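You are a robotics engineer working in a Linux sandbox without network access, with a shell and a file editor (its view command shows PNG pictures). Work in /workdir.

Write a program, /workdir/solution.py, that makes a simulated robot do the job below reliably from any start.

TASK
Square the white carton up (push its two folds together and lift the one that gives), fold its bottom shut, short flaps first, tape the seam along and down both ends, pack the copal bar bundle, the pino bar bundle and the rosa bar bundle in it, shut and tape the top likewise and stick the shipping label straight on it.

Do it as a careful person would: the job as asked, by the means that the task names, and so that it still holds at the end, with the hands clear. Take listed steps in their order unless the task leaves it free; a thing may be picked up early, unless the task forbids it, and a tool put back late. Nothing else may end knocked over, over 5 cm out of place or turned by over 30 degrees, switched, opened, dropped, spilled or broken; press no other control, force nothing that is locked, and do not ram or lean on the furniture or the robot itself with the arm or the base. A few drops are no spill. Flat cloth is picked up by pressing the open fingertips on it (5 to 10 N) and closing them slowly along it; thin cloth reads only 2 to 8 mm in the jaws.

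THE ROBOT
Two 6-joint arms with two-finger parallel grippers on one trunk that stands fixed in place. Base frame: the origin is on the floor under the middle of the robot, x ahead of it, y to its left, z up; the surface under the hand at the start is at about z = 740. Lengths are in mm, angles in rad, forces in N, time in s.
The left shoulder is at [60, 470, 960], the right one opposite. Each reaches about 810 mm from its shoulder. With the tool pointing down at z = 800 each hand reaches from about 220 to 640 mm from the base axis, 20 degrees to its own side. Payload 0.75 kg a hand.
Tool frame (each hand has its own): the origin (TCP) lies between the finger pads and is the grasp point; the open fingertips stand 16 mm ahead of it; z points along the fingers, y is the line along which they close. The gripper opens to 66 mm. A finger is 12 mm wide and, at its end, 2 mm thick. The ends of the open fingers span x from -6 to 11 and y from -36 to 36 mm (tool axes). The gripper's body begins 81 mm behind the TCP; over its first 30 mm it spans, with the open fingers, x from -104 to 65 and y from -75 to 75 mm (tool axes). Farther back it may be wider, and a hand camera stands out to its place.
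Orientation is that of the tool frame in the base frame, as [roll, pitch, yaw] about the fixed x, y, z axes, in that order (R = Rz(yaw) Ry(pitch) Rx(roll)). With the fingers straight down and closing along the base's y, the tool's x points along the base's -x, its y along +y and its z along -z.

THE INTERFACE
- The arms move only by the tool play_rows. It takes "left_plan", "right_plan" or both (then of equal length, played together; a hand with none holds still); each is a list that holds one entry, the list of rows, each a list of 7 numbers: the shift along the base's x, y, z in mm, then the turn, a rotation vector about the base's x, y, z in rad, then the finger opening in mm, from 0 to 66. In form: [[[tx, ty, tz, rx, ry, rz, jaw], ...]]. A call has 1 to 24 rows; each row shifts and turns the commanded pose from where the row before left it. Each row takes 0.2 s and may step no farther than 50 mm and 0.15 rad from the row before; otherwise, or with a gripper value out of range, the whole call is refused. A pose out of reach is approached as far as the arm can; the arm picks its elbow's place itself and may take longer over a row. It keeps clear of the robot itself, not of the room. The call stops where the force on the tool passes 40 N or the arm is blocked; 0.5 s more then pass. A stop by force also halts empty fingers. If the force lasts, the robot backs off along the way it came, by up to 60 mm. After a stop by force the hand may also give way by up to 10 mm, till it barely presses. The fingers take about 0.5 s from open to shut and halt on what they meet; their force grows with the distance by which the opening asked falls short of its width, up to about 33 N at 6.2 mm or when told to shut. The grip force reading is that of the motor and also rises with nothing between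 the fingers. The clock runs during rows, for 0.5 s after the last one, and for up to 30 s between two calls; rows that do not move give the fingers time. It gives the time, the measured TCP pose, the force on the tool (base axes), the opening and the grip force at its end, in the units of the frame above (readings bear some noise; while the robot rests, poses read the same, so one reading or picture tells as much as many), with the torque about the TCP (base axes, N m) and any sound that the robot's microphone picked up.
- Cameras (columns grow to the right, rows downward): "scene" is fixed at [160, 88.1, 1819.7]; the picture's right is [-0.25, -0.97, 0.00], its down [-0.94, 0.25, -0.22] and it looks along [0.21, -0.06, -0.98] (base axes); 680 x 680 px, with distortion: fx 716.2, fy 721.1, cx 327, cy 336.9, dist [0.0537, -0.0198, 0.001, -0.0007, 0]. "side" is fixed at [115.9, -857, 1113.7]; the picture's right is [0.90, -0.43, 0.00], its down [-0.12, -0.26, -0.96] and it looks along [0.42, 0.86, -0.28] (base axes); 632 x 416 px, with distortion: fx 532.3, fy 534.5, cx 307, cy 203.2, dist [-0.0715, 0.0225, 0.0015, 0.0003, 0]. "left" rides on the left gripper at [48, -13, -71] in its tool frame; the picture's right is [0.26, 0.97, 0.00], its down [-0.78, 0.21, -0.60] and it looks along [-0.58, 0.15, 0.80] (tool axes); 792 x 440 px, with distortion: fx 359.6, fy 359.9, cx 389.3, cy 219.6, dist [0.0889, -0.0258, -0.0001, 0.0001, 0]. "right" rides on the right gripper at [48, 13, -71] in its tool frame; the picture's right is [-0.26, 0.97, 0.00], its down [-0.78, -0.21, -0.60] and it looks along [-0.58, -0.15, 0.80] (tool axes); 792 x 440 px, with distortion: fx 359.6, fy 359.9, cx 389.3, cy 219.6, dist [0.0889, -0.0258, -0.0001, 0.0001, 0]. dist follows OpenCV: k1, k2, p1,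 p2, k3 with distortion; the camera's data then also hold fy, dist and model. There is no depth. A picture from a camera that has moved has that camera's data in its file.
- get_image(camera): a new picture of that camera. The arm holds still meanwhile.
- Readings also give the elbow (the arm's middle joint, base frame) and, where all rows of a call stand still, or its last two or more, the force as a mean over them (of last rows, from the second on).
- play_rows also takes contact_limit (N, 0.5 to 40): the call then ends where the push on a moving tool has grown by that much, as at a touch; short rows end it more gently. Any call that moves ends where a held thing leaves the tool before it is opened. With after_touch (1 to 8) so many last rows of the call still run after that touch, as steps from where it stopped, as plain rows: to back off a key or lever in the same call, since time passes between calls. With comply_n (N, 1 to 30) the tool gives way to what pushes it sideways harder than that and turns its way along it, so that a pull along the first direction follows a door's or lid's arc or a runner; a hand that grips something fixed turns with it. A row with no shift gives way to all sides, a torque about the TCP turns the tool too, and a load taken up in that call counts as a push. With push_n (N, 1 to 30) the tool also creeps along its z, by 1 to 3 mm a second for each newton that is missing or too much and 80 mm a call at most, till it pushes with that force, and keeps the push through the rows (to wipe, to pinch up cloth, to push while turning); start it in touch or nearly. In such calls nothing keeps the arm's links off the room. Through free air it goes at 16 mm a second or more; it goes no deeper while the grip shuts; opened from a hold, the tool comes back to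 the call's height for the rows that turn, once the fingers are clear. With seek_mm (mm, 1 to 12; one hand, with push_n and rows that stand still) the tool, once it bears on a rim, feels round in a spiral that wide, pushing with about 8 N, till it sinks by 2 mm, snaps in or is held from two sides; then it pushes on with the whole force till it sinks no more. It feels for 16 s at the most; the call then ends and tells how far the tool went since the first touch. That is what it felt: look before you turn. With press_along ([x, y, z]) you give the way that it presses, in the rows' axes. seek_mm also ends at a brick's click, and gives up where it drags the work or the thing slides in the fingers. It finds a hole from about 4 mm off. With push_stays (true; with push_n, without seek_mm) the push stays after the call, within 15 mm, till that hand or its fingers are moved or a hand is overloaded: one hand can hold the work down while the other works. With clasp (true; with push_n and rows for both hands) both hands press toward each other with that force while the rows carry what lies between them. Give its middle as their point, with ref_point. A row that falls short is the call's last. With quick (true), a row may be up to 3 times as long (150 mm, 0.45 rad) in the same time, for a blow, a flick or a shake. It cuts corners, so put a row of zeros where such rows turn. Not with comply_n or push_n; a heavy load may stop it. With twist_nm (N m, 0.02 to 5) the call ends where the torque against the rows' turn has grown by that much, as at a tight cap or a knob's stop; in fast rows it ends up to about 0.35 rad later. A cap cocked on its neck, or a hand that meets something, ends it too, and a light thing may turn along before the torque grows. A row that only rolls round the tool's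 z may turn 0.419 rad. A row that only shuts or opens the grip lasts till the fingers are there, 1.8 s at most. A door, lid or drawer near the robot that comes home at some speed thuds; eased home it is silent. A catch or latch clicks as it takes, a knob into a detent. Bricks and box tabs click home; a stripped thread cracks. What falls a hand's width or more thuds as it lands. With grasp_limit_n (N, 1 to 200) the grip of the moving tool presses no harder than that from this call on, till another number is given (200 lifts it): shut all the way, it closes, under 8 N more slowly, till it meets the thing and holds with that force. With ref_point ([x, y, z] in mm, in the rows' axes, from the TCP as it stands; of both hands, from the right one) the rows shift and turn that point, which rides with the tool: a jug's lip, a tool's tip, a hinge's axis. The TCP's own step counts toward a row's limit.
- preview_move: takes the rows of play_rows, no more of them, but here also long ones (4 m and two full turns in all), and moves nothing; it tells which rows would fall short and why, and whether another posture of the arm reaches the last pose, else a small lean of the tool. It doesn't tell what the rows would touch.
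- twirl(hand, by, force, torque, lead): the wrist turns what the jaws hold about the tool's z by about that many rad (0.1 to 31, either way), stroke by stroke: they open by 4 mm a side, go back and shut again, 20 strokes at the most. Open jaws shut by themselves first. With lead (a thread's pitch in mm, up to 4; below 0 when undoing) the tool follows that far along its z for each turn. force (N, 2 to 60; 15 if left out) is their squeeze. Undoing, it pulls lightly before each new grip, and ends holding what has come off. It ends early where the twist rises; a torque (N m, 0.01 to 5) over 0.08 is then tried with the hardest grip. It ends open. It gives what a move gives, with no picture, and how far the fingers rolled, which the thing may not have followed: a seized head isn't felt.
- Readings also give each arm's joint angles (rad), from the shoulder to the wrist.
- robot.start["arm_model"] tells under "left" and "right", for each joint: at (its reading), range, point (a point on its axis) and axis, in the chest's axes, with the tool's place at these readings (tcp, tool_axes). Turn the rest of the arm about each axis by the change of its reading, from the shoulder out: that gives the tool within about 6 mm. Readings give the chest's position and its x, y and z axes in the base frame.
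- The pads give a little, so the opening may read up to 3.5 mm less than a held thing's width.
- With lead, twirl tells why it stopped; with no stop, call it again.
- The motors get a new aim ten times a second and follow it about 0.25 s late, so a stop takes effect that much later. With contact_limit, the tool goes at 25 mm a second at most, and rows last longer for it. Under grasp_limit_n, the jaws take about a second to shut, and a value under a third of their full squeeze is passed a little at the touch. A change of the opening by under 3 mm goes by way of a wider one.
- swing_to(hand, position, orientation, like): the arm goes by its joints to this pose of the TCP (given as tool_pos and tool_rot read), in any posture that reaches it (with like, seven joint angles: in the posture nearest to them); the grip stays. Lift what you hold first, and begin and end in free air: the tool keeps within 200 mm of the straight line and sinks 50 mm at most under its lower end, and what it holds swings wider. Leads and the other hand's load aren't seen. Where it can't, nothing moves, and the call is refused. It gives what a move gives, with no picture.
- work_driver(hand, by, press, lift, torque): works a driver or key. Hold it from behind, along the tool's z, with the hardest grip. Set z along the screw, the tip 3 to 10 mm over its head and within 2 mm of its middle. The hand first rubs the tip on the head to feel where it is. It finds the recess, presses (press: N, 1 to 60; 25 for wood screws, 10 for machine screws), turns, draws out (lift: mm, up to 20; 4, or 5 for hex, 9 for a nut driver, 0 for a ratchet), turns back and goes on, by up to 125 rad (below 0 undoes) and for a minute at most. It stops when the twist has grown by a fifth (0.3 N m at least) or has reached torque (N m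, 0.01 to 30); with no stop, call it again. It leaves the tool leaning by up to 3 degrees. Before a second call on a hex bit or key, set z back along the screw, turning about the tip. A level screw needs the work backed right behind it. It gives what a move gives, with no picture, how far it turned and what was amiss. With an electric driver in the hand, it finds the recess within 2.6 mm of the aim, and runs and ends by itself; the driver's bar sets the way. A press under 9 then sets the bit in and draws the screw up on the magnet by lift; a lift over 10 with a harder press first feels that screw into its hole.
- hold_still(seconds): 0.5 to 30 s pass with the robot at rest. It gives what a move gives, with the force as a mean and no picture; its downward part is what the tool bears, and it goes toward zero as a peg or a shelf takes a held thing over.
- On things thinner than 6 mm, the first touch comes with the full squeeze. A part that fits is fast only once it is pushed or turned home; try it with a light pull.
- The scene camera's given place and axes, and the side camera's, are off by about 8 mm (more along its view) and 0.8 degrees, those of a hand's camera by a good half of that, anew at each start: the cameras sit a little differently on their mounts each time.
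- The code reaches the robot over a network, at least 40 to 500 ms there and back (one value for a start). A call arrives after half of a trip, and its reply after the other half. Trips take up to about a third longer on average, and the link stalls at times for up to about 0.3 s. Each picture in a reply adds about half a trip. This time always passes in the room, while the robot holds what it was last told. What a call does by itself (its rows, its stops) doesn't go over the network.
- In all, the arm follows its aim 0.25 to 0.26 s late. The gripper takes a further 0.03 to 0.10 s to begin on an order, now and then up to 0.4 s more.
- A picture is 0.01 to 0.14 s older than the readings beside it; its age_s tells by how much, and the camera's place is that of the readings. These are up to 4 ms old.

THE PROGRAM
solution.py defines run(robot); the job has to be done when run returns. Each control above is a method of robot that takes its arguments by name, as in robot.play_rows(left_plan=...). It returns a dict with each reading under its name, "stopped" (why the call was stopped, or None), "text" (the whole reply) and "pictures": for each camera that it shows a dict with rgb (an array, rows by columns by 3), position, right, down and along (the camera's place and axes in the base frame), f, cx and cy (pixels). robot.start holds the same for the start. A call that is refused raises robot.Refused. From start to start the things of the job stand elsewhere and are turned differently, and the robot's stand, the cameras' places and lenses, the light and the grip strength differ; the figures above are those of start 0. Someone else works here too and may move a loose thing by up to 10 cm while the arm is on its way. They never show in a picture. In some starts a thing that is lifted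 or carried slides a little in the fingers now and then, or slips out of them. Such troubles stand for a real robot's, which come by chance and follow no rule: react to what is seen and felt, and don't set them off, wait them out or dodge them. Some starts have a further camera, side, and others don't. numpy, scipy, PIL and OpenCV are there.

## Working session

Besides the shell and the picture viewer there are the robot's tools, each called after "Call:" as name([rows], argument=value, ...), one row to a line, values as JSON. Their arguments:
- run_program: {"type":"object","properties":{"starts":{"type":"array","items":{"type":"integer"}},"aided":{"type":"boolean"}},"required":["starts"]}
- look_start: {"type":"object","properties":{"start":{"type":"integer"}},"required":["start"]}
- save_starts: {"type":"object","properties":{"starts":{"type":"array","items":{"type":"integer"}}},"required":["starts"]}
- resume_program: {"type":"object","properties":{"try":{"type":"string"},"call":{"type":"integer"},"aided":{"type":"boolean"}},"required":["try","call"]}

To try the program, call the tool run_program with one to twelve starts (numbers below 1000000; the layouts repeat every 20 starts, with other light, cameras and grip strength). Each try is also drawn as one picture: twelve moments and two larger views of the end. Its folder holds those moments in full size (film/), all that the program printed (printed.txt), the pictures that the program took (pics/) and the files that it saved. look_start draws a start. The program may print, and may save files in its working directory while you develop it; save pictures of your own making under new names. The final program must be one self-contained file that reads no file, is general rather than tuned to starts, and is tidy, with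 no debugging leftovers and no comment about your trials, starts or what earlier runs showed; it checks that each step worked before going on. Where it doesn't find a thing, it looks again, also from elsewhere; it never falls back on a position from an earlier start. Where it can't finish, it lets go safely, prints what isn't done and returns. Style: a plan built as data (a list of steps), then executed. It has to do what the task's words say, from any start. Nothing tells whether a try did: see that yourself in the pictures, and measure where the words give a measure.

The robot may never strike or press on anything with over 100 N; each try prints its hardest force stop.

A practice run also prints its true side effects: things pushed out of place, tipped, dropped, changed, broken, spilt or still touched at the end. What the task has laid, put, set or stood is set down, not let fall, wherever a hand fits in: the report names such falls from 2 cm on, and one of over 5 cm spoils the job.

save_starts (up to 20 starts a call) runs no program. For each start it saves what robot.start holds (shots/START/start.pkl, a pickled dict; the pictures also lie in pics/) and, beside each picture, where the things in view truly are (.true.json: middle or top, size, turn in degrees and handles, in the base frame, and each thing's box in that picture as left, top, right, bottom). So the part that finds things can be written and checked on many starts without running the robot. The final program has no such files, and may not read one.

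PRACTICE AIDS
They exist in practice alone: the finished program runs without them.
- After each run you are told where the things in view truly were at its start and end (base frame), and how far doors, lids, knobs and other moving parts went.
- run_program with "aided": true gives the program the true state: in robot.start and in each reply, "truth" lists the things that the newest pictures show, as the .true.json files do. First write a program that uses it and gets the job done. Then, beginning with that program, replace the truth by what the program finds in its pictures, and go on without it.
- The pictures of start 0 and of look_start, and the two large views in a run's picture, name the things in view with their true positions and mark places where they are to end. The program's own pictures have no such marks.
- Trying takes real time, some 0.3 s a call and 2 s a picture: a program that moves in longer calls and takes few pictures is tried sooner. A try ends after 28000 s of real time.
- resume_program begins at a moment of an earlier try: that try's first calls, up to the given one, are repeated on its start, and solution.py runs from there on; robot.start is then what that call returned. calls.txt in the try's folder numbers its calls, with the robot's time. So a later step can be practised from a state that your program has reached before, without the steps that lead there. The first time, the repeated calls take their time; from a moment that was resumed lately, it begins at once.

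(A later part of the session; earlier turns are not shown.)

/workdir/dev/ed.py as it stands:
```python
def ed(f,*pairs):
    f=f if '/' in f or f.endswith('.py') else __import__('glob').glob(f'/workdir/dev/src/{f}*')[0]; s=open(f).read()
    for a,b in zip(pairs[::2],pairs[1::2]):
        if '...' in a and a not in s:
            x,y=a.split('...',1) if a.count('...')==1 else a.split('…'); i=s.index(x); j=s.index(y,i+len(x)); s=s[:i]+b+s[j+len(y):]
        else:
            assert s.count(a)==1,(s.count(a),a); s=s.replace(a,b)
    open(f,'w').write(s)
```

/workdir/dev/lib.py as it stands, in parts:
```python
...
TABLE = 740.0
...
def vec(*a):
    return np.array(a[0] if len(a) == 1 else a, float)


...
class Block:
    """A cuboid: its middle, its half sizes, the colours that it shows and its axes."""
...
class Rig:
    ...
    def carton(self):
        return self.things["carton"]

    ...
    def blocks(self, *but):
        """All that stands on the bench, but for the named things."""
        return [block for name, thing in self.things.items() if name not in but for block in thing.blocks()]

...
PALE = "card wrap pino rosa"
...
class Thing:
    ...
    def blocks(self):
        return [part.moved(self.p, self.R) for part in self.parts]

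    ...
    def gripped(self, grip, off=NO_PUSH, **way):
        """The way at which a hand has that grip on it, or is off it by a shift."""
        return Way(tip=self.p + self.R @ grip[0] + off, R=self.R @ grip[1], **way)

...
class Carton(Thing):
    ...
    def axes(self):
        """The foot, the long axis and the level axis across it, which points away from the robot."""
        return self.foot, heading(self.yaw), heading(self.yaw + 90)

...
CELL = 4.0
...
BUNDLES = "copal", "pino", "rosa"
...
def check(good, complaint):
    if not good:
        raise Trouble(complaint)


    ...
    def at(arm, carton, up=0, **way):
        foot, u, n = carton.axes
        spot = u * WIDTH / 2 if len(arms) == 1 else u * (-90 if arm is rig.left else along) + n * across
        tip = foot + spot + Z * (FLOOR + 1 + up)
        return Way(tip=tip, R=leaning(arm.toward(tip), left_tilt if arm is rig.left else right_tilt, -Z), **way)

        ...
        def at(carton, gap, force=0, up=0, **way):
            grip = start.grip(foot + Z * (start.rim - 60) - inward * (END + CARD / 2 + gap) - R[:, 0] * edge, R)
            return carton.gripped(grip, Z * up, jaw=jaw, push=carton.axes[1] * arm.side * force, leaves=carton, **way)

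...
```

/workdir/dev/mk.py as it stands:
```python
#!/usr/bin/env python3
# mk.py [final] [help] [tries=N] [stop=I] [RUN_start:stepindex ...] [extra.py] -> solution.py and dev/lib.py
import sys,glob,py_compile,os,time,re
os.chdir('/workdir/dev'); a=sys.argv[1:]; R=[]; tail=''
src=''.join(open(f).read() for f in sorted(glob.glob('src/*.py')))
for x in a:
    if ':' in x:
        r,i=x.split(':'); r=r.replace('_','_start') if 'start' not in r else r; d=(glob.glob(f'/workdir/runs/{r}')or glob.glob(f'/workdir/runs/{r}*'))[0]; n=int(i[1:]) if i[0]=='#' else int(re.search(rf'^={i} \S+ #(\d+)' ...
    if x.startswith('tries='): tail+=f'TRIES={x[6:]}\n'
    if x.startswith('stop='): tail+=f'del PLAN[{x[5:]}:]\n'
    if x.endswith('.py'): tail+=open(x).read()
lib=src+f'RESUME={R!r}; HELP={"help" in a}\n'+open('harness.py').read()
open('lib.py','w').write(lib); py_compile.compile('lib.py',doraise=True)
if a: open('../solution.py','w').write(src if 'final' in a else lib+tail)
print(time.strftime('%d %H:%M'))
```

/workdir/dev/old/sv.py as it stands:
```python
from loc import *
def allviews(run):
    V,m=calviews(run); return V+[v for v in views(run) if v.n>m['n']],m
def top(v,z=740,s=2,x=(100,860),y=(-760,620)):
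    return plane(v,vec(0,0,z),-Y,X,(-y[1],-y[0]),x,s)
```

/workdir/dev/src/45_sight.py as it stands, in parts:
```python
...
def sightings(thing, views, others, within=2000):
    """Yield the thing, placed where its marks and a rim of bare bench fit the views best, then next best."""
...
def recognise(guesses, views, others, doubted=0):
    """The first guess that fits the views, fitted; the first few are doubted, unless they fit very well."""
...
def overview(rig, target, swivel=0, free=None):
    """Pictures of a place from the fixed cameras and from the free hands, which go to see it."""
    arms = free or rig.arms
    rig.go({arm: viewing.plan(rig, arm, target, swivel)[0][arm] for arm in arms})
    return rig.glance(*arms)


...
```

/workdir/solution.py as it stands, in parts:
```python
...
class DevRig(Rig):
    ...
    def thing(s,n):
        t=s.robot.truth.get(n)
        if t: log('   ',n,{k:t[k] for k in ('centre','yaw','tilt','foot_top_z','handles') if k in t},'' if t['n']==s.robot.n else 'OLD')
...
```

```bash
cd /workdir/dev; export OMP_NUM_THREADS=1; python3 - <<'E'
from ed import ed
ed('40','Block((-55, 0, 0), (40, 205, 0), PALE)','Block((-80, 0, 0), (15, 205, 0), PALE)')
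ed('60','''            return carton.gripped(grip, Z * up, jaw=jaw, push=carton.axes[1] * arm.side * force, leaves=carton, **way)''','''            return carton.gripped(grip, Z * up, jaw=jaw, push=carton.axes[1] * arm.side * force, **way)''','at(carton, 0, 10, 3, speed=80)','at(carton, 0, 10, 3, speed=80, leaves=carton)')
ed('55','(0, 180), touches','(0, 180), (10, 30, -5), touches','along, about):','along, about, draw):','32 * Z - 12 *','32 * Z - draw *')
E
./mk.py; python3 sv.py 34 36 37 20; python3 dry.py 22 26| sed -E 's/[234]:lay[^|]*\| //g'; ./mk.py help tries=2
```

```text
23 02:50
34 survey z-1.4 front 188.0 leaflet[4 108 0 0] [8,8,9,5,9,9,8] 15s
36 survey z0.5 front 232.0 [8,9,9,9,8,9,9] 16s
37 survey z-2.7 front 224.0 [8,9,9,9,8,9,7] 14s
20 survey z0.7 front 228.0 [8,9,9,1,9,8,9,8] 15s
*26 sim639 cpu6 5:work [387 -100 -94] m21 0s | 7:work [368 -135 -45] m20 0s | 8:work [368 -135 -45] m20 0s | 15:work [350 -74 -62] m11 1s | 16:work [347 -64 -50] m9 2s | 23:work [368 -135 -45] m16 0s
*22 sim617 cpu28 5:work [387 -160 -88] m15 2s | 7:work [368 -135 -45] m20 0s | 8:work [368 -135 -45] m20 0s | 16:work [347 -64 -50] m9 2s | 23:work [368 -135 -45] m16 0s
23 02:51
```

```bash
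cd /workdir/dev; export OMP_NUM_THREADS=1; python3 - <<'E'
from ed import ed
ed('45','    for _ in range(3):\n        k, i, j','    for _ in range(4):\n        k, i, j','< 0.6 * cells * CELL] = -1','< 60] = -np.inf')
ed('50','''        others = rig.blocks()
...is not to be seen")
''','''        others, doubted = rig.blocks(), 0 if thing.name in BUNDLES else 3   # the bundles have one outline
        found = recognise(sightings(thing, views, others), views, others, doubted)
        for y in -150, 150, -400:
            if not found:
                views += overview(rig, vec(480, y, TABLE))
                found = recognise(sightings(thing, views, others), views, others, doubted)
        check(found or thing.name == "leaflet", f"the {thing.name} is not to be seen")
''')
E
./mk.py; python3 sv.py 34 20 ; ./mk.py help tries=2
```

```text
23 02:51
20 survey z0.7 front 228.0 [8,9,9,1,9,8,9,8] 16s
34 survey z-1.4 front 188.0 [8,8,9,5,5,9,9,9,8] 16s
23 02:51
```

Call:
run_program(starts=[40,41,42,43,44,45,46,47], aided=true)

```text
start 40: the program ran to its end; ended at 275 s after 150 calls; force stops 0; side effects: none; picture: runs/060_start40/film.png
truly, at the start (base frame, mm): white carton middle [482.0, -105.0, 742.0], turned -108.0 degrees; copal bar bundle middle [363.0, 85.0, 753.0], turned -87.0 degrees; white carton inside top [442.0, -92.0, 808.0], turned -108.0 degrees; pino bar bundle middle [363.0, 147.0, 753.0], turned -90.0 degrees; rosa bar bundle middle [348.0, 311.0, 753.0], turned 173.0 degrees; shipping label middle [501.0, 129.0, 815.0], turned -88.0 degrees; white carton back bottom flap middle [364.0, -203.0, 750.0], turned to 0.0 degrees (shut 90.0, open 0.0); white carton front bottom flap middle [405.0, -79.0, 742.0], turned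 to 0.0 degrees (shut 90.0, open 0.0); white carton left bottom flap middle [421.0, -42.0, 748.0], turned to 0.0 degrees (shut 90.0, open 0.0); white carton back wall middle [441.0, -228.0, 750.0], turned to 178.0 degrees (shut 90.0, open 0.0); white carton right bottom flap middle [355.0, -242.0, 744.0], turned to -0.0 degrees (shut 90.0, open 0.0); white carton left wall middle [495.0, -67.0, 748.0], turned to 2.0 degrees (shut 90.0, open 0.0); white carton right wall middle [429.0, -267.0, 744.0], turned to 2.0 degrees (shut 90.0, open 0.0); white carton back top flap middle [519.0, -254.0, 750.0], turned to 0.0 degrees (shut 90.0, open 0.0); white carton front top flap middle [559.0, -130.0, 742.0], turned to 0.0 degrees (shut 90.0, open 0.0); white carton left top flap middle [568.0, -91.0, 748.0], turned to 0.0 degrees (shut 90.0, open 0.0)
truly, at the end (base frame, mm): white carton middle [359.0, -25.0, 742.0], turned -86.0 degrees; copal bar bundle middle [476.0, 250.0, 753.0], turned -90.0 degrees; white carton inside top [317.0, -28.0, 808.0], turned -86.0 degrees; pino bar bundle middle [363.0, 147.0, 753.0], turned -90.0 degrees; rosa bar bundle middle [348.0, 311.0, 753.0], turned 173.0 degrees; shipping label middle [501.0, 129.0, 815.0], turned -88.0 degrees; white carton back bottom flap middle [286.0, -142.0, 813.0], turned to 0.4 degrees (shut 90.0, open 0.0); white carton back wall middle [367.0, -136.0, 813.0], turned to 148.9 degrees (shut 90.0, open 0.0); white carton right bottom flap middle [294.0, -192.0, 776.0], turned to -0.0 degrees (shut 90.0, open 0.0); white carton right wall middle [371.0, -186.0, 776.0], turned to 31.1 degrees (shut 90.0, open 0.0); white carton left bottom flap middle [278.0, 20.0, 779.0], turned to 0.2 degrees (shut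 90.0, open 0.0); white carton left wall middle [356.0, 25.0, 779.0], turned to 31.1 degrees (shut 90.0, open 0.0); white carton back top flap middle [448.0, -130.0, 813.0], turned to 0.2 degrees (shut 90.0, open 0.0); white carton right top flap middle [448.0, -181.0, 776.0], turned to -0.0 degrees (shut 90.0, open 0.0); white carton left top flap middle [433.0, 31.0, 779.0], turned to 0.4 degrees (shut 90.0, open 0.0); white carton front bottom flap middle [278.0, -31.0, 742.0], turned to 0.7 degrees (shut 90.0, open 0.0)
truly, parts that move: white carton back bottom flap turns from 90 (shut) to 0 (open) degrees: 0 at the start, 0 to 0.4 on the way, 0.4 at the end; white carton front bottom flap turns from 90 (shut) to 0 (open) degrees: 0 at the start, 0 to 0.7 on the way, 0.7 at the end; white carton left bottom flap turns from 90 (shut) to 0 (open) degrees: 0 at the start, 0 to 0.2 on the way, 0.2 at the end; white carton back wall turns from 90 (shut) to 0 (open) degrees: 178 at the start, 97.3 to 178 on the way, 148.9 at the end; white carton right bottom flap turns from 90 (shut) to 0 (open) degrees: -0 at the start, -0 to -0 on the way, -0 at the end; white carton left wall turns from 90 (shut) to 0 (open) degrees: 2 at the start, 2 to 82.7 on the way, 31.1 at the end; white carton right wall turns from 90 (shut) to 0 (open) degrees: 2 at the start, 2 to 82.7 on the way, 31.1 at the end; white carton back top flap turns from 90 (shut) to 0 (open) degrees: 0 at the start, 0 to 0.2 on the way, 0.2 at the end

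start 41: the program ran to its end; ended at 489 s after 314 calls; force stops 0; side effects: none; picture: runs/060_start41/film.png
truly, at the start (base frame, mm): white carton middle [391.0, -100.0, 742.0], turned -114.0 degrees; copal bar bundle middle [405.0, 73.0, 753.0], turned -89.0 degrees; white carton inside top [352.0, -83.0, 808.0], turned -114.0 degrees; pino bar bundle middle [351.0, 158.0, 753.0], turned -96.0 degrees; rosa bar bundle middle [362.0, 300.0, 753.0], turned 138.0 degrees; shipping label middle [544.0, 186.0, 815.0], turned -104.0 degrees; white carton left bottom flap middle [336.0, -32.0, 748.0], turned to 0.0 degrees (shut 90.0, open 0.0); white carton left wall middle [407.0, -64.0, 748.0], turned to 2.0 degrees (shut 90.0, open 0.0); white carton front bottom flap middle [316.0, -67.0, 742.0], turned to 0.0 degrees (shut 90.0, open 0.0); white carton left top flap middle [478.0, -95.0, 748.0], turned to 0.0 degrees (shut 90.0, open 0.0); white carton back bottom flap middle [264.0, -186.0, 750.0], turned to 0.0 degrees (shut 90.0, open 0.0); white carton front top flap middle [465.0, -133.0, 742.0], turned to 0.0 degrees (shut 90.0, open 0.0); white carton back wall middle [338.0, -219.0, 750.0], turned to 178.0 degrees (shut 90.0, open 0.0); white carton right bottom flap middle [251.0, -225.0, 744.0], turned to -0.0 degrees (shut 90.0, open 0.0); white carton back top flap middle [412.0, -252.0, 750.0], turned to 0.0 degrees (shut 90.0, open 0.0); white carton right wall middle [322.0, -256.0, 744.0], turned to 2.0 degrees (shut 90.0, open 0.0)
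truly, at the end (base frame, mm): white carton middle [292.0, -214.0, 854.0], turned -24.0 degrees; copal bar bundle middle [471.0, 265.0, 753.0], turned -64.0 degrees; white carton inside top [319.0, -152.0, 896.0], turned -24.0 degrees; pino bar bundle middle [351.0, 158.0, 753.0], turned -96.0 degrees; rosa bar bundle middle [362.0, 300.0, 753.0], turned 138.0 degrees; shipping label middle [544.0, 186.0, 815.0], turned -104.0 degrees; white carton front bottom flap middle [291.0, -215.0, 935.0], turned to -2.8 degrees (shut 90.0, open 0.0); white carton left bottom flap middle [243.0, -124.0, 931.0], turned to 6.4 degrees (shut 90.0, open 0.0); white carton back bottom flap middle [384.0, -117.0, 935.0], turned to 0.5 degrees (shut 90.0, open 0.0); white carton left wall middle [241.0, -122.0, 854.0], turned to 69.3 degrees (shut 90.0, open 0.0); white carton right bottom flap middle [436.0, -209.0, 931.0], turned to -1.0 degrees (shut 90.0, open 0.0); white carton back wall middle [384.0, -117.0, 854.0], turned to 110.7 degrees (shut 90.0, open 0.0); white carton front top flap middle [292.0, -213.0, 773.0], turned to 0.9 degrees (shut 90.0, open 0.0); white carton left top flap middle [241.0, -122.0, 777.0], turned to -0.0 degrees (shut 90.0, open 0.0); white carton right wall middle [436.0, -209.0, 854.0], turned to 69.3 degrees (shut 90.0, open 0.0); white carton back top flap middle [384.0, -117.0, 773.0], turned to 0.3 degrees (shut 90.0, open 0.0)
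truly, parts that move: white carton left bottom flap turns from 90 (shut) to 0 (open) degrees: 0 at the start, -0.3 to 7 on the way, 6.4 at the end; white carton left wall turns from 90 (shut) to 0 (open) degrees: 2 at the start, 2 to 135 on the way, 69.3 at the end; white carton front bottom flap turns from 90 (shut) to 0 (open) degrees: 0 at the start, -4.6 to 0.4 on the way, -2.8 at the end; white carton left top flap turns from 90 (shut) to 0 (open) degrees: 0 at the start, 0 to 0 on the way, -0 at the end; white carton back bottom flap turns from 90 (shut) to 0 (open) degrees: 0 at the start, 0 to 1.6 on the way, 0.5 at the end; white carton front top flap turns from 90 (shut) to 0 (open) degrees: 0 at the start, -0.4 to 7.8 on the way, 0.9 at the end; white carton back wall turns from 90 (shut) to 0 (open) degrees: 178 at the start, 45 to 178 on the way, 110.7 at the end; white carton right bottom flap turns from 90 (shut) to 0 (open) degrees: -0 at the start, -1 to 1.8 on the way, -1 at the end

start 42: the program ran to its end; ended at 558 s after 275 calls; force stops 2, the hardest at 47 N; side effects: none; picture: runs/060_start42/film.png
truly, at the start (base frame, mm): white carton middle [399.0, -104.0, 742.0], turned -87.0 degrees; copal bar bundle middle [290.0, 90.0, 753.0], turned -89.0 degrees; white carton inside top [357.0, -106.0, 808.0], turned -87.0 degrees; pino bar bundle middle [289.0, 142.0, 753.0], turned -90.0 degrees; rosa bar bundle middle [345.0, 267.0, 753.0], turned 101.0 degrees; shipping label middle [472.0, 112.0, 815.0], turned -87.0 degrees; white carton left bottom flap middle [319.0, -68.0, 748.0], turned to 0.0 degrees (shut 90.0, open 0.0); white carton front bottom flap middle [317.0, -108.0, 742.0], turned to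 0.0 degrees (shut 90.0, open 0.0); white carton left wall middle [397.0, -64.0, 748.0], turned to 2.0 degrees (shut 90.0, open 0.0); label feeder middle [510.0, 113.0, 777.0], turned -87.0 degrees; white carton back bottom flap middle [323.0, -238.0, 750.0], turned to 0.0 degrees (shut 90.0, open 0.0); white carton left top flap middle [474.0, -61.0, 748.0], turned to 0.0 degrees (shut 90.0, open 0.0); white carton back wall middle [405.0, -234.0, 750.0], turned to 178.0 degrees (shut 90.0, open 0.0); white carton front top flap middle [480.0, -101.0, 742.0], turned to 0.0 degrees (shut 90.0, open 0.0); white carton right bottom flap middle [329.0, -278.0, 744.0], turned to -0.0 degrees (shut 90.0, open 0.0); white carton right wall middle [406.0, -274.0, 744.0], turned to 2.0 degrees (shut 90.0, open 0.0)
truly, at the end (base frame, mm): white carton middle [499.0, 22.0, 854.0], turned 146.0 degrees; copal bar bundle middle [304.0, 339.0, 753.0], turned 90.0 degrees; white carton inside top [462.0, -33.0, 896.0], turned 146.0 degrees; pino bar bundle middle [289.0, 142.0, 753.0], turned -90.0 degrees; rosa bar bundle middle [345.0, 267.0, 753.0], turned 101.0 degrees; shipping label middle [472.0, 112.0, 815.0], turned -87.0 degrees; white carton back bottom flap middle [427.0, -85.0, 935.0], turned to 7.3 degrees (shut 90.0, open 0.0); white carton right bottom flap middle [400.0, 9.0, 905.0], turned to 78.5 degrees (shut 90.0, open 0.0); white carton front bottom flap middle [499.0, 21.0, 935.0], turned to 2.2 degrees (shut 90.0, open 0.0); white carton right wall middle [373.0, 27.0, 854.0], turned to 90.0 degrees (shut 90.0, open 0.0); white carton back wall middle [424.0, -88.0, 854.0], turned to 90.0 degrees (shut 90.0, open 0.0); white carton left bottom flap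 middle [523.0, -75.0, 902.0], turned to 83.7 degrees (shut 90.0, open 0.0); white carton right top flap middle [374.0, 27.0, 777.0], turned to 0.0 degrees (shut 90.0, open 0.0); white carton left wall middle [550.0, -93.0, 854.0], turned to 90.0 degrees (shut 90.0, open 0.0); white carton back top flap middle [424.0, -89.0, 773.0], turned to -0.5 degrees (shut 90.0, open 0.0); label feeder middle [510.0, 113.0, 777.0], turned -87.0 degrees
truly, parts that move: white carton left bottom flap turns from 90 (shut) to 0 (open) degrees: 0 at the start, 0 to 139.3 on the way, 83.7 at the end; white carton front bottom flap turns from 90 (shut) to 0 (open) degrees: 0 at the start, -24.9 to 10.6 on the way, 2.2 at the end; white carton left wall turns from 90 (shut) to 0 (open) degrees: 2 at the start, 2 to 135 on the way, 90 at the end; white carton back bottom flap turns from 90 (shut) to 0 (open) degrees: 0 at the start, -18.4 to 25 on the way, 7.3 at the end; white carton left top flap turns from 90 (shut) to 0 (open) degrees: 0 at the start, 0 to 0.3 on the way, 0.3 at the end; white carton back wall turns from 90 (shut) to 0 (open) degrees: 178 at the start, 45 to 178 on the way, 90 at the end; white carton front top flap turns from 90 (shut) to 0 (open) degrees: 0 at the start, -1 to 9.2 on the way, 1.4 at the end; white carton right bottom flap turns from 90 (shut) to 0 (open) degrees: -0 at the start, -0 to 130.5 on the way, 78.5 at the end

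start 43: the program ran to its end; ended at 472 s after 266 calls; force stops 0; side effects: none; picture: runs/060_start43/film.png
truly, at the start (base frame, mm): copal bar bundle middle [278.0, 36.0, 753.0], turned -90.0 degrees; white carton inside top [219.0, -126.0, 808.0], turned -86.0 degrees; pino bar bundle middle [299.0, 100.0, 753.0], turned -88.0 degrees; rosa bar bundle middle [351.0, 265.0, 753.0], turned -164.0 degrees; shipping label middle [474.0, 120.0, 815.0], turned -52.0 degrees; white carton left top flap middle [336.0, -77.0, 748.0], turned to 0.0 degrees (shut 90.0, open 0.0); white carton front top flap middle [342.0, -117.0, 742.0], turned to 0.0 degrees (shut 90.0, open 0.0); white carton left wall middle [258.0, -83.0, 748.0], turned to 2.0 degrees (shut 90.0, open 0.0); white carton back top flap middle [351.0, -247.0, 750.0], turned to 0.0 degrees (shut 90.0, open 0.0); white carton left bottom flap middle [181.0, -88.0, 748.0], turned to 0.0 degrees (shut 90.0, open 0.0); white carton back wall middle [270.0, -252.0, 750.0], turned to 178.0 degrees (shut 90.0, open 0.0); white carton front bottom flap middle [180.0, -128.0, 742.0], turned to 0.0 degrees (shut 90.0, open 0.0); white carton back bottom flap middle [189.0, -258.0, 750.0], turned to 0.0 degrees (shut 90.0, open 0.0); label feeder middle [504.0, 143.0, 777.0], turned -52.0 degrees; leaflet middle [666.0, -202.0, 873.0], turned -92.0 degrees
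truly, at the end (base frame, mm): white carton middle [370.0, -75.0, 854.0], turned -162.0 degrees; copal bar bundle middle [476.0, 354.0, 753.0], turned -90.0 degrees; white carton inside top [391.0, -138.0, 896.0], turned -162.0 degrees; pino bar bundle middle [498.0, 280.0, 753.0], turned -90.0 degrees; rosa bar bundle middle [351.0, 265.0, 753.0], turned -164.0 degrees; shipping label middle [474.0, 120.0, 815.0], turned -52.0 degrees; white carton right bottom flap middle [252.0, -171.0, 931.0], turned to 0.7 degrees (shut 90.0, open 0.0); white carton back bottom flap middle [336.0, -203.0, 935.0], turned to 1.0 degrees (shut 90.0, open 0.0); white carton front bottom flap middle [368.0, -69.0, 935.0], turned to -11.2 degrees (shut 90.0, open 0.0); white carton right wall middle [251.0, -171.0, 854.0], turned to 56.0 degrees (shut 90.0, open 0.0); white carton back wall middle [336.0, -204.0, 854.0], turned to 124.0 degrees (shut 90.0, open 0.0); white carton left bottom flap middle [450.0, -106.0, 931.0], turned to 8.5 degrees (shut 90.0, open 0.0); white carton left wall middle [455.0, -107.0, 854.0], turned to 56.0 degrees (shut 90.0, open 0.0); white carton right top flap middle [251.0, -171.0, 777.0], turned to -0.8 degrees (shut 90.0, open 0.0); white carton back top flap middle [336.0, -203.0, 773.0], turned to 1.2 degrees (shut 90.0, open 0.0); white carton front top flap middle [371.0, -76.0, 773.0], turned to 1.4 degrees (shut 90.0, open 0.0)
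truly, parts that move: white carton left top flap turns from 90 (shut) to 0 (open) degrees: 0 at the start, -3.6 to 0 on the way, -1.3 at the end; white carton front top flap turns from 90 (shut) to 0 (open) degrees: 0 at the start, -0.8 to 7 on the way, 1.4 at the end; white carton left wall turns from 90 (shut) to 0 (open) degrees: 2 at the start, 2 to 135 on the way, 56 at the end; white carton back top flap turns from 90 (shut) to 0 (open) degrees: 0 at the start, -1 to 1.2 on the way, 1.2 at the end; white carton left bottom flap turns from 90 (shut) to 0 (open) degrees: 0 at the start, -0.2 to 15 on the way, 8.5 at the end; white carton back wall turns from 90 (shut) to 0 (open) degrees: 178 at the start, 45 to 178 on the way, 124 at the end; white carton front bottom flap turns from 90 (shut) to 0 (open) degrees: 0 at the start, -26.7 to 0.1 on the way, -11.2 at the end; white carton back bottom flap turns from 90 (shut) to 0 (open) degrees: 0 at the start, -5.2 to 2.2 on the way, 1 at the end

start 44: the program ran to its end; ended at 499 s after 260 calls; force stops 0; side effects: none; picture: runs/060_start44/film.png
truly, at the start (base frame, mm): white carton middle [377.0, -93.0, 742.0], turned -88.0 degrees; copal bar bundle middle [352.0, 61.0, 753.0], turned -81.0 degrees; white carton inside top [335.0, -95.0, 808.0], turned -88.0 degrees; pino bar bundle middle [299.0, 151.0, 753.0], turned -110.0 degrees; rosa bar bundle middle [296.0, 290.0, 753.0], turned 119.0 degrees; shipping label middle [471.0, 183.0, 815.0], turned -72.0 degrees; white carton left bottom flap middle [298.0, -56.0, 748.0], turned to 0.0 degrees (shut 90.0, open 0.0); white carton left wall middle [376.0, -53.0, 748.0], turned to 2.0 degrees (shut 90.0, open 0.0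); white carton front bottom flap middle [296.0, -96.0, 742.0], turned to 0.0 degrees (shut 90.0, open 0.0); white carton left top flap middle [453.0, -50.0, 748.0], turned to 0.0 degrees (shut 90.0, open 0.0); white carton front top flap middle [459.0, -90.0, 742.0], turned to 0.0 degrees (shut 90.0, open 0.0); white carton back wall middle [383.0, -223.0, 750.0], turned to 178.0 degrees (shut 90.0, open 0.0); white carton back bottom flap middle [302.0, -226.0, 750.0], turned to 0.0 degrees (shut 90.0, open 0.0); white carton back top flap middle [464.0, -219.0, 750.0], turned to 0.0 degrees (shut 90.0, open 0.0); label feeder middle [507.0, 195.0, 777.0], turned -72.0 degrees; white carton right bottom flap middle [307.0, -266.0, 744.0], turned to -0.0 degrees (shut 90.0, open 0.0)
truly, at the end (base frame, mm): white carton middle [417.0, -98.0, 854.0], turned 143.0 degrees; copal bar bundle middle [306.0, 367.0, 753.0], turned -66.0 degrees; white carton inside top [376.0, -151.0, 896.0], turned 143.0 degrees; pino bar bundle middle [367.0, 246.0, 753.0], turned -66.0 degrees; rosa bar bundle middle [296.0, 290.0, 753.0], turned 119.0 degrees; shipping label middle [471.0, 183.0, 815.0], turned -72.0 degrees; white carton right bottom flap middle [318.0, -106.0, 898.0], turned to 90.0 degrees (shut 90.0, open 0.0); white carton back bottom flap middle [356.0, -178.0, 902.0], turned to 90.1 degrees (shut 90.0, open 0.0); white carton right wall middle [291.0, -87.0, 854.0], turned to 89.9 degrees (shut 90.0, open 0.0); white carton back wall middle [336.0, -204.0, 854.0], turned to 90.1 degrees (shut 90.0, open 0.0); white carton front bottom flap middle [397.0, -124.0, 902.0], turned to 90.3 degrees (shut 90.0, open 0.0); white carton left bottom flap middle [435.0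, -196.0, 898.0], turned to 91.1 degrees (shut 90.0, open 0.0); white carton right top flap middle [291.0, -86.0, 776.0], turned to 0.0 degrees (shut 90.0, open 0.0); white carton left wall middle [461.0, -216.0, 854.0], turned to 89.9 degrees (shut 90.0, open 0.0); white carton back top flap middle [335.0, -205.0, 773.0], turned to -0.8 degrees (shut 90.0, open 0.0); white carton front top flap middle [415.0, -100.0, 773.0], turned to 5.3 degrees (shut 90.0, open 0.0)
truly, parts that move: white carton left bottom flap turns from 90 (shut) to 0 (open) degrees: 0 at the start, -0.6 to 151.3 on the way, 91.1 at the end; white carton left wall turns from 90 (shut) to 0 (open) degrees: 2 at the start, 2 to 135 on the way, 89.9 at the end; white carton front bottom flap turns from 90 (shut) to 0 (open) degrees: 0 at the start, -1 to 90.4 on the way, 90.3 at the end; white carton left top flap turns from 90 (shut) to 0 (open) degrees: 0 at the start, 0 to 0 on the way, -0 at the end; white carton front top flap turns from 90 (shut) to 0 (open) degrees: 0 at the start, 0 to 8.9 on the way, 5.3 at the end; white carton back wall turns from 90 (shut) to 0 (open) degrees: 178 at the start, 45 to 178 on the way, 90.1 at the end; white carton back bottom flap turns from 90 (shut) to 0 (open) degrees: 0 at the start, -1.5 to 90.3 on the way, 90.1 at the end; white carton back top flap turns from 90 (shut) to 0 (open) degrees: 0 at the start, -2.4 to 4.2 on the way, -0.8 at the end

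start 45: the program ran to its end; ended at 602 s after 278 calls; force stops 0; side effects: none; picture: runs/060_start45/film.png
truly, at the start (base frame, mm): white carton middle [458.0, -217.0, 742.0], turned -88.0 degrees; copal bar bundle middle [446.0, -15.0, 753.0], turned -82.0 degrees; white carton inside top [416.0, -218.0, 808.0], turned -88.0 degrees; pino bar bundle middle [480.0, 94.0, 753.0], turned -90.0 degrees; rosa bar bundle middle [429.0, 204.0, 753.0], turned -79.0 degrees; shipping label middle [627.0, 58.0, 815.0], turned -96.0 degrees; white carton back bottom flap middle [380.0, -349.0, 750.0], turned to 0.0 degrees (shut 90.0, open 0.0); white carton back wall middle [461.0, -347.0, 750.0], turned to 178.0 degrees (shut 90.0, open 0.0); white carton front bottom flap middle [376.0, -219.0, 742.0], turned to 0.0 degrees (shut 90.0, open 0.0); white carton left bottom flap middle [379.0, -179.0, 748.0], turned to 0.0 degrees (shut 90.0, open 0.0); white carton left wall middle [456.0, -177.0, 748.0], turned to 2.0 degrees (shut 90.0, open 0.0); white carton right bottom flap middle [385.0, -389.0, 744.0], turned to -0.0 degrees (shut 90.0, open 0.0); white carton right wall middle [463.0, -387.0, 744.0], turned to 2.0 degrees (shut 90.0, open 0.0); white carton back top flap middle [543.0, -344.0, 750.0], turned to 0.0 degrees (shut 90.0, open 0.0); white carton front top flap middle [539.0, -215.0, 742.0], turned to 0.0 degrees (shut 90.0, open 0.0); white carton left top flap middle [534.0, -175.0, 748.0], turned to 0.0 degrees (shut 90.0, open 0.0)
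truly, at the end (base frame, mm): white carton middle [414.0, -107.0, 854.0], turned 147.0 degrees; copal bar bundle middle [398.0, 279.0, 753.0], turned -90.0 degrees; white carton inside top [378.0, -163.0, 896.0], turned 147.0 degrees; pino bar bundle middle [600.0, 173.0, 753.0], turned -66.0 degrees; rosa bar bundle middle [429.0, 204.0, 753.0], turned -79.0 degrees; shipping label middle [627.0, 58.0, 815.0], turned -96.0 degrees; white carton right bottom flap middle [314.0, -122.0, 898.0], turned to 90.0 degrees (shut 90.0, open 0.0); white carton back bottom flap middle [356.0, -190.0, 902.0], turned to 90.2 degrees (shut 90.0, open 0.0); white carton right wall middle [287.0, -104.0, 854.0], turned to 88.5 degrees (shut 90.0, open 0.0); white carton back wall middle [338.0, -217.0, 854.0], turned to 91.5 degrees (shut 90.0, open 0.0); white carton front bottom flap middle [396.0, -135.0, 902.0], turned to 90.3 degrees (shut 90.0, open 0.0); white carton left bottom flap middle [438.0, -202.0, 898.0], turned to 90.5 degrees (shut 90.0, open 0.0); white carton right top flap middle [287.0, -103.0, 776.0], turned to -0.7 degrees (shut 90.0, open 0.0); white carton back top flap middle [338.0, -218.0, 773.0], turned to -0.7 degrees (shut 90.0, open 0.0); white carton left wall middle [465.0, -221.0, 854.0], turned to 88.5 degrees (shut 90.0, open 0.0); white carton front top flap middle [412.0, -111.0, 773.0], turned to 7.0 degrees (shut 90.0, open 0.0)
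truly, parts that move: white carton back bottom flap turns from 90 (shut) to 0 (open) degrees: 0 at the start, -1.4 to 90.4 on the way, 90.2 at the end; white carton back wall turns from 90 (shut) to 0 (open) degrees: 178 at the start, 45 to 178 on the way, 91.5 at the end; white carton front bottom flap turns from 90 (shut) to 0 (open) degrees: 0 at the start, -1.3 to 90.4 on the way, 90.3 at the end; white carton left bottom flap turns from 90 (shut) to 0 (open) degrees: 0 at the start, 0 to 150.3 on the way, 90.5 at the end; white carton left wall turns from 90 (shut) to 0 (open) degrees: 2 at the start, 2 to 135 on the way, 88.5 at the end; white carton right bottom flap turns from 90 (shut) to 0 (open) degrees: -0 at the start, -0.1 to 135.7 on the way, 90 at the end; white carton right wall turns from 90 (shut) to 0 (open) degrees: 2 at the start, 2 to 135 on the way, 88.5 at the end; white carton back top flap turns from 90 (shut) to 0 (open) degrees: 0 at the start, -1.5 to 1.4 on the way, -0.7 at the end

start 46: the program ran to its end; ended at 511 s after 255 calls; force stops 0; side effects: none; picture: runs/060_start46/film.png
truly, at the start (base frame, mm): copal bar bundle middle [306.0, 66.0, 753.0], turned -93.0 degrees; white carton inside top [256.0, -107.0, 808.0], turned -95.0 degrees; pino bar bundle middle [328.0, 143.0, 753.0], turned -83.0 degrees; rosa bar bundle middle [290.0, 225.0, 753.0], turned -90.0 degrees; shipping label middle [487.0, 179.0, 815.0], turned -78.0 degrees; white carton left wall middle [301.0, -71.0, 748.0], turned to 2.0 degrees (shut 90.0, open 0.0); white carton left top flap middle [378.0, -77.0, 748.0], turned to 0.0 degrees (shut 90.0, open 0.0); white carton front top flap middle [379.0, -118.0,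 742.0], turned to 0.0 degrees (shut 90.0, open 0.0); white carton back wall middle [287.0, -240.0, 750.0], turned to 178.0 degrees (shut 90.0, open 0.0); white carton back top flap middle [368.0, -247.0, 750.0], turned to 0.0 degrees (shut 90.0, open 0.0); white carton left bottom flap middle [224.0, -65.0, 748.0], turned to 0.0 degrees (shut 90.0, open 0.0); white carton front bottom flap middle [217.0, -104.0, 742.0], turned to 0.0 degrees (shut 90.0, open 0.0); white carton back bottom flap middle [206.0, -234.0, 750.0], turned to 0.0 degrees (shut 90.0, open 0.0); white carton right wall middle [284.0, -281.0, 744.0], turned to 2.0 degrees (shut 90.0, open 0.0); white carton right top flap middle [361.0, -287.0, 744.0], turned to -0.0 degrees (shut 90.0, open 0.0); white carton right bottom flap middle [207.0, -274.0, 744.0], turned to -0.0 degrees (shut 90.0, open 0.0)
truly, at the end (base frame, mm): white carton middle [421.0, -108.0, 854.0], turned 137.0 degrees; copal bar bundle middle [326.0, 303.0, 753.0], turned -90.0 degrees; white carton inside top [375.0, -156.0, 896.0], turned 137.0 degrees; pino bar bundle middle [328.0, 143.0, 753.0], turned -83.0 degrees; rosa bar bundle middle [290.0, 225.0, 753.0], turned -90.0 degrees; shipping label middle [487.0, 179.0, 815.0], turned -78.0 degrees; white carton right bottom flap middle [321.0, -105.0, 898.0], turned to 90.0 degrees (shut 90.0, open 0.0); white carton back bottom flap middle [351.0, -180.0, 902.0], turned to 90.2 degrees (shut 90.0, open 0.0); white carton right wall middle [297.0, -82.0, 854.0], turned to 89.5 degrees (shut 90.0, open 0.0); white carton back wall middle [328.0, -204.0, 854.0], turned to 90.5 degrees (shut 90.0, open 0.0); white carton front bottom flap middle [398.0, -132.0,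 902.0], turned to 90.3 degrees (shut 90.0, open 0.0); white carton left bottom flap middle [428.0, -206.0, 898.0], turned to 91.2 degrees (shut 90.0, open 0.0); white carton right top flap middle [297.0, -82.0, 777.0], turned to 0.0 degrees (shut 90.0, open 0.0); white carton left wall middle [452.0, -229.0, 854.0], turned to 89.5 degrees (shut 90.0, open 0.0); white carton back top flap middle [329.0, -204.0, 773.0], turned to 0.9 degrees (shut 90.0, open 0.0); white carton front top flap middle [420.0, -108.0, 773.0], turned to 1.7 degrees (shut 90.0, open 0.0)
truly, parts that move: white carton left wall turns from 90 (shut) to 0 (open) degrees: 2 at the start, 2 to 135 on the way, 89.5 at the end; white carton left top flap turns from 90 (shut) to 0 (open) degrees: 0 at the start, 0 to 0 on the way, -0 at the end; white carton front top flap turns from 90 (shut) to 0 (open) degrees: 0 at the start, -1.8 to 8 on the way, 1.7 at the end; white carton back wall turns from 90 (shut) to 0 (open) degrees: 178 at the start, 45 to 178 on the way, 90.5 at the end; white carton back top flap turns from 90 (shut) to 0 (open) degrees: 0 at the start, -0.2 to 6.9 on the way, 0.9 at the end; white carton left bottom flap turns from 90 (shut) to 0 (open) degrees: 0 at the start, -0.3 to 151.5 on the way, 91.2 at the end; white carton front bottom flap turns from 90 (shut) to 0 (open) degrees: 0 at the start, -1.3 to 90.4 on the way, 90.3 at the end; white carton back bottom flap turns from 90 (shut) to 0 (open) degrees: 0 at the start, -1.5 to 90.4 on the way, 90.2 at the end

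start 47: the program ran to its end; ended at 437 s after 251 calls; force stops 0; side effects: none; picture: runs/060_start47/film.png
truly, at the start (base frame, mm): white carton middle [430.0, -221.0, 742.0], turned -87.0 degrees; copal bar bundle middle [352.0, -63.0, 753.0], turned -96.0 degrees; white carton inside top [388.0, -223.0, 808.0], turned -87.0 degrees; pino bar bundle middle [351.0, 29.0, 753.0], turned -112.0 degrees; rosa bar bundle middle [344.0, 203.0, 753.0], turned 83.0 degrees; shipping label middle [536.0, 111.0, 815.0], turned -81.0 degrees; white carton left bottom flap middle [350.0, -185.0, 748.0], turned to 0.0 degrees (shut 90.0, open 0.0); white carton front bottom flap middle [349.0, -225.0, 742.0], turned to 0.0 degrees (shut 90.0, open 0.0); white carton left wall middle [428.0, -181.0, 748.0], turned to 2.0 degrees (shut 90.0, open 0.0); white carton back bottom flap middle [356.0, -355.0, 750.0], turned to 0.0 degrees (shut 90.0, open 0.0); white carton back wall middle [437.0, -351.0, 750.0], turned to 178.0 degrees (shut 90.0, open 0.0); white carton left top flap middle [505.0, -177.0, 748.0], turned to 0.0 degrees (shut 90.0, open 0.0); white carton front top flap middle [511.0, -217.0, 742.0], turned to 0.0 degrees (shut 90.0, open 0.0); white carton back top flap middle [518.0, -346.0, 750.0], turned to 0.0 degrees (shut 90.0, open 0.0); leaflet middle [701.0, -202.0, 873.0], turned -98.0 degrees; label feeder middle [574.0, 117.0, 777.0], turned -81.0 degrees
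truly, at the end (base frame, mm): white carton middle [404.0, -108.0, 854.0], turned 156.0 degrees; copal bar bundle middle [545.0, 236.0, 753.0], turned -90.0 degrees; white carton inside top [377.0, -169.0, 896.0], turned 156.0 degrees; pino bar bundle middle [346.0, 278.0, 753.0], turned -90.0 degrees; rosa bar bundle middle [344.0, 203.0, 753.0], turned 83.0 degrees; shipping label middle [536.0, 111.0, 815.0], turned -81.0 degrees; white carton right bottom flap middle [263.0, -114.0, 931.0], turned to 4.4 degrees (shut 90.0, open 0.0); white carton back bottom flap middle [311.0, -205.0, 935.0], turned to -1.3 degrees (shut 90.0, open 0.0); white carton front bottom flap middle [409.0, -98.0, 933.0], turned to -19.9 degrees (shut 90.0, open 0.0); white carton right wall middle [261.0, -112.0, 854.0], turned to 69.2 degrees (shut 90.0, open 0.0); white carton back wall middle [311.0, -204.0, 854.0], turned to 110.8 degrees (shut 90.0, open 0.0); white carton left bottom flap middle [453.0, -198.0, 931.0], turned to 5.3 degrees (shut 90.0, open 0.0); white carton right top flap middle [261.0, -112.0, 777.0], turned to 0.0 degrees (shut 90.0, open 0.0); white carton back top flap middle [312.0, -204.0, 773.0], turned to 0.8 degrees (shut 90.0, open 0.0); white carton left wall middle [455.0, -200.0, 854.0], turned to 69.2 degrees (shut 90.0, open 0.0); white carton front top flap middle [403.0, -110.0, 773.0], turned to 4.0 degrees (shut 90.0, open 0.0)
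truly, parts that move: white carton left bottom flap turns from 90 (shut) to 0 (open) degrees: 0 at the start, 0 to 15.2 on the way, 5.3 at the end; white carton front bottom flap turns from 90 (shut) to 0 (open) degrees: 0 at the start, -30.4 to 0.1 on the way, -19.9 at the end; white carton left wall turns from 90 (shut) to 0 (open) degrees: 2 at the start, 2 to 135 on the way, 69.2 at the end; white carton back bottom flap turns from 90 (shut) to 0 (open) degrees: 0 at the start, -11.2 to 0.6 on the way, -1.3 at the end; white carton back wall turns from 90 (shut) to 0 (open) degrees: 178 at the start, 45 to 178 on the way, 110.8 at the end; white carton left top flap turns from 90 (shut) to 0 (open) degrees: 0 at the start, -5.9 to 0 on the way, -1.2 at the end; white carton front top flap turns from 90 (shut) to 0 (open) degrees: 0 at the start, 0 to 10.3 on the way, 4 at the end; white carton back top flap turns from 90 (shut) to 0 (open) degrees: 0 at the start, -0.8 to 1.4 on the way, 0.8 at the end
```

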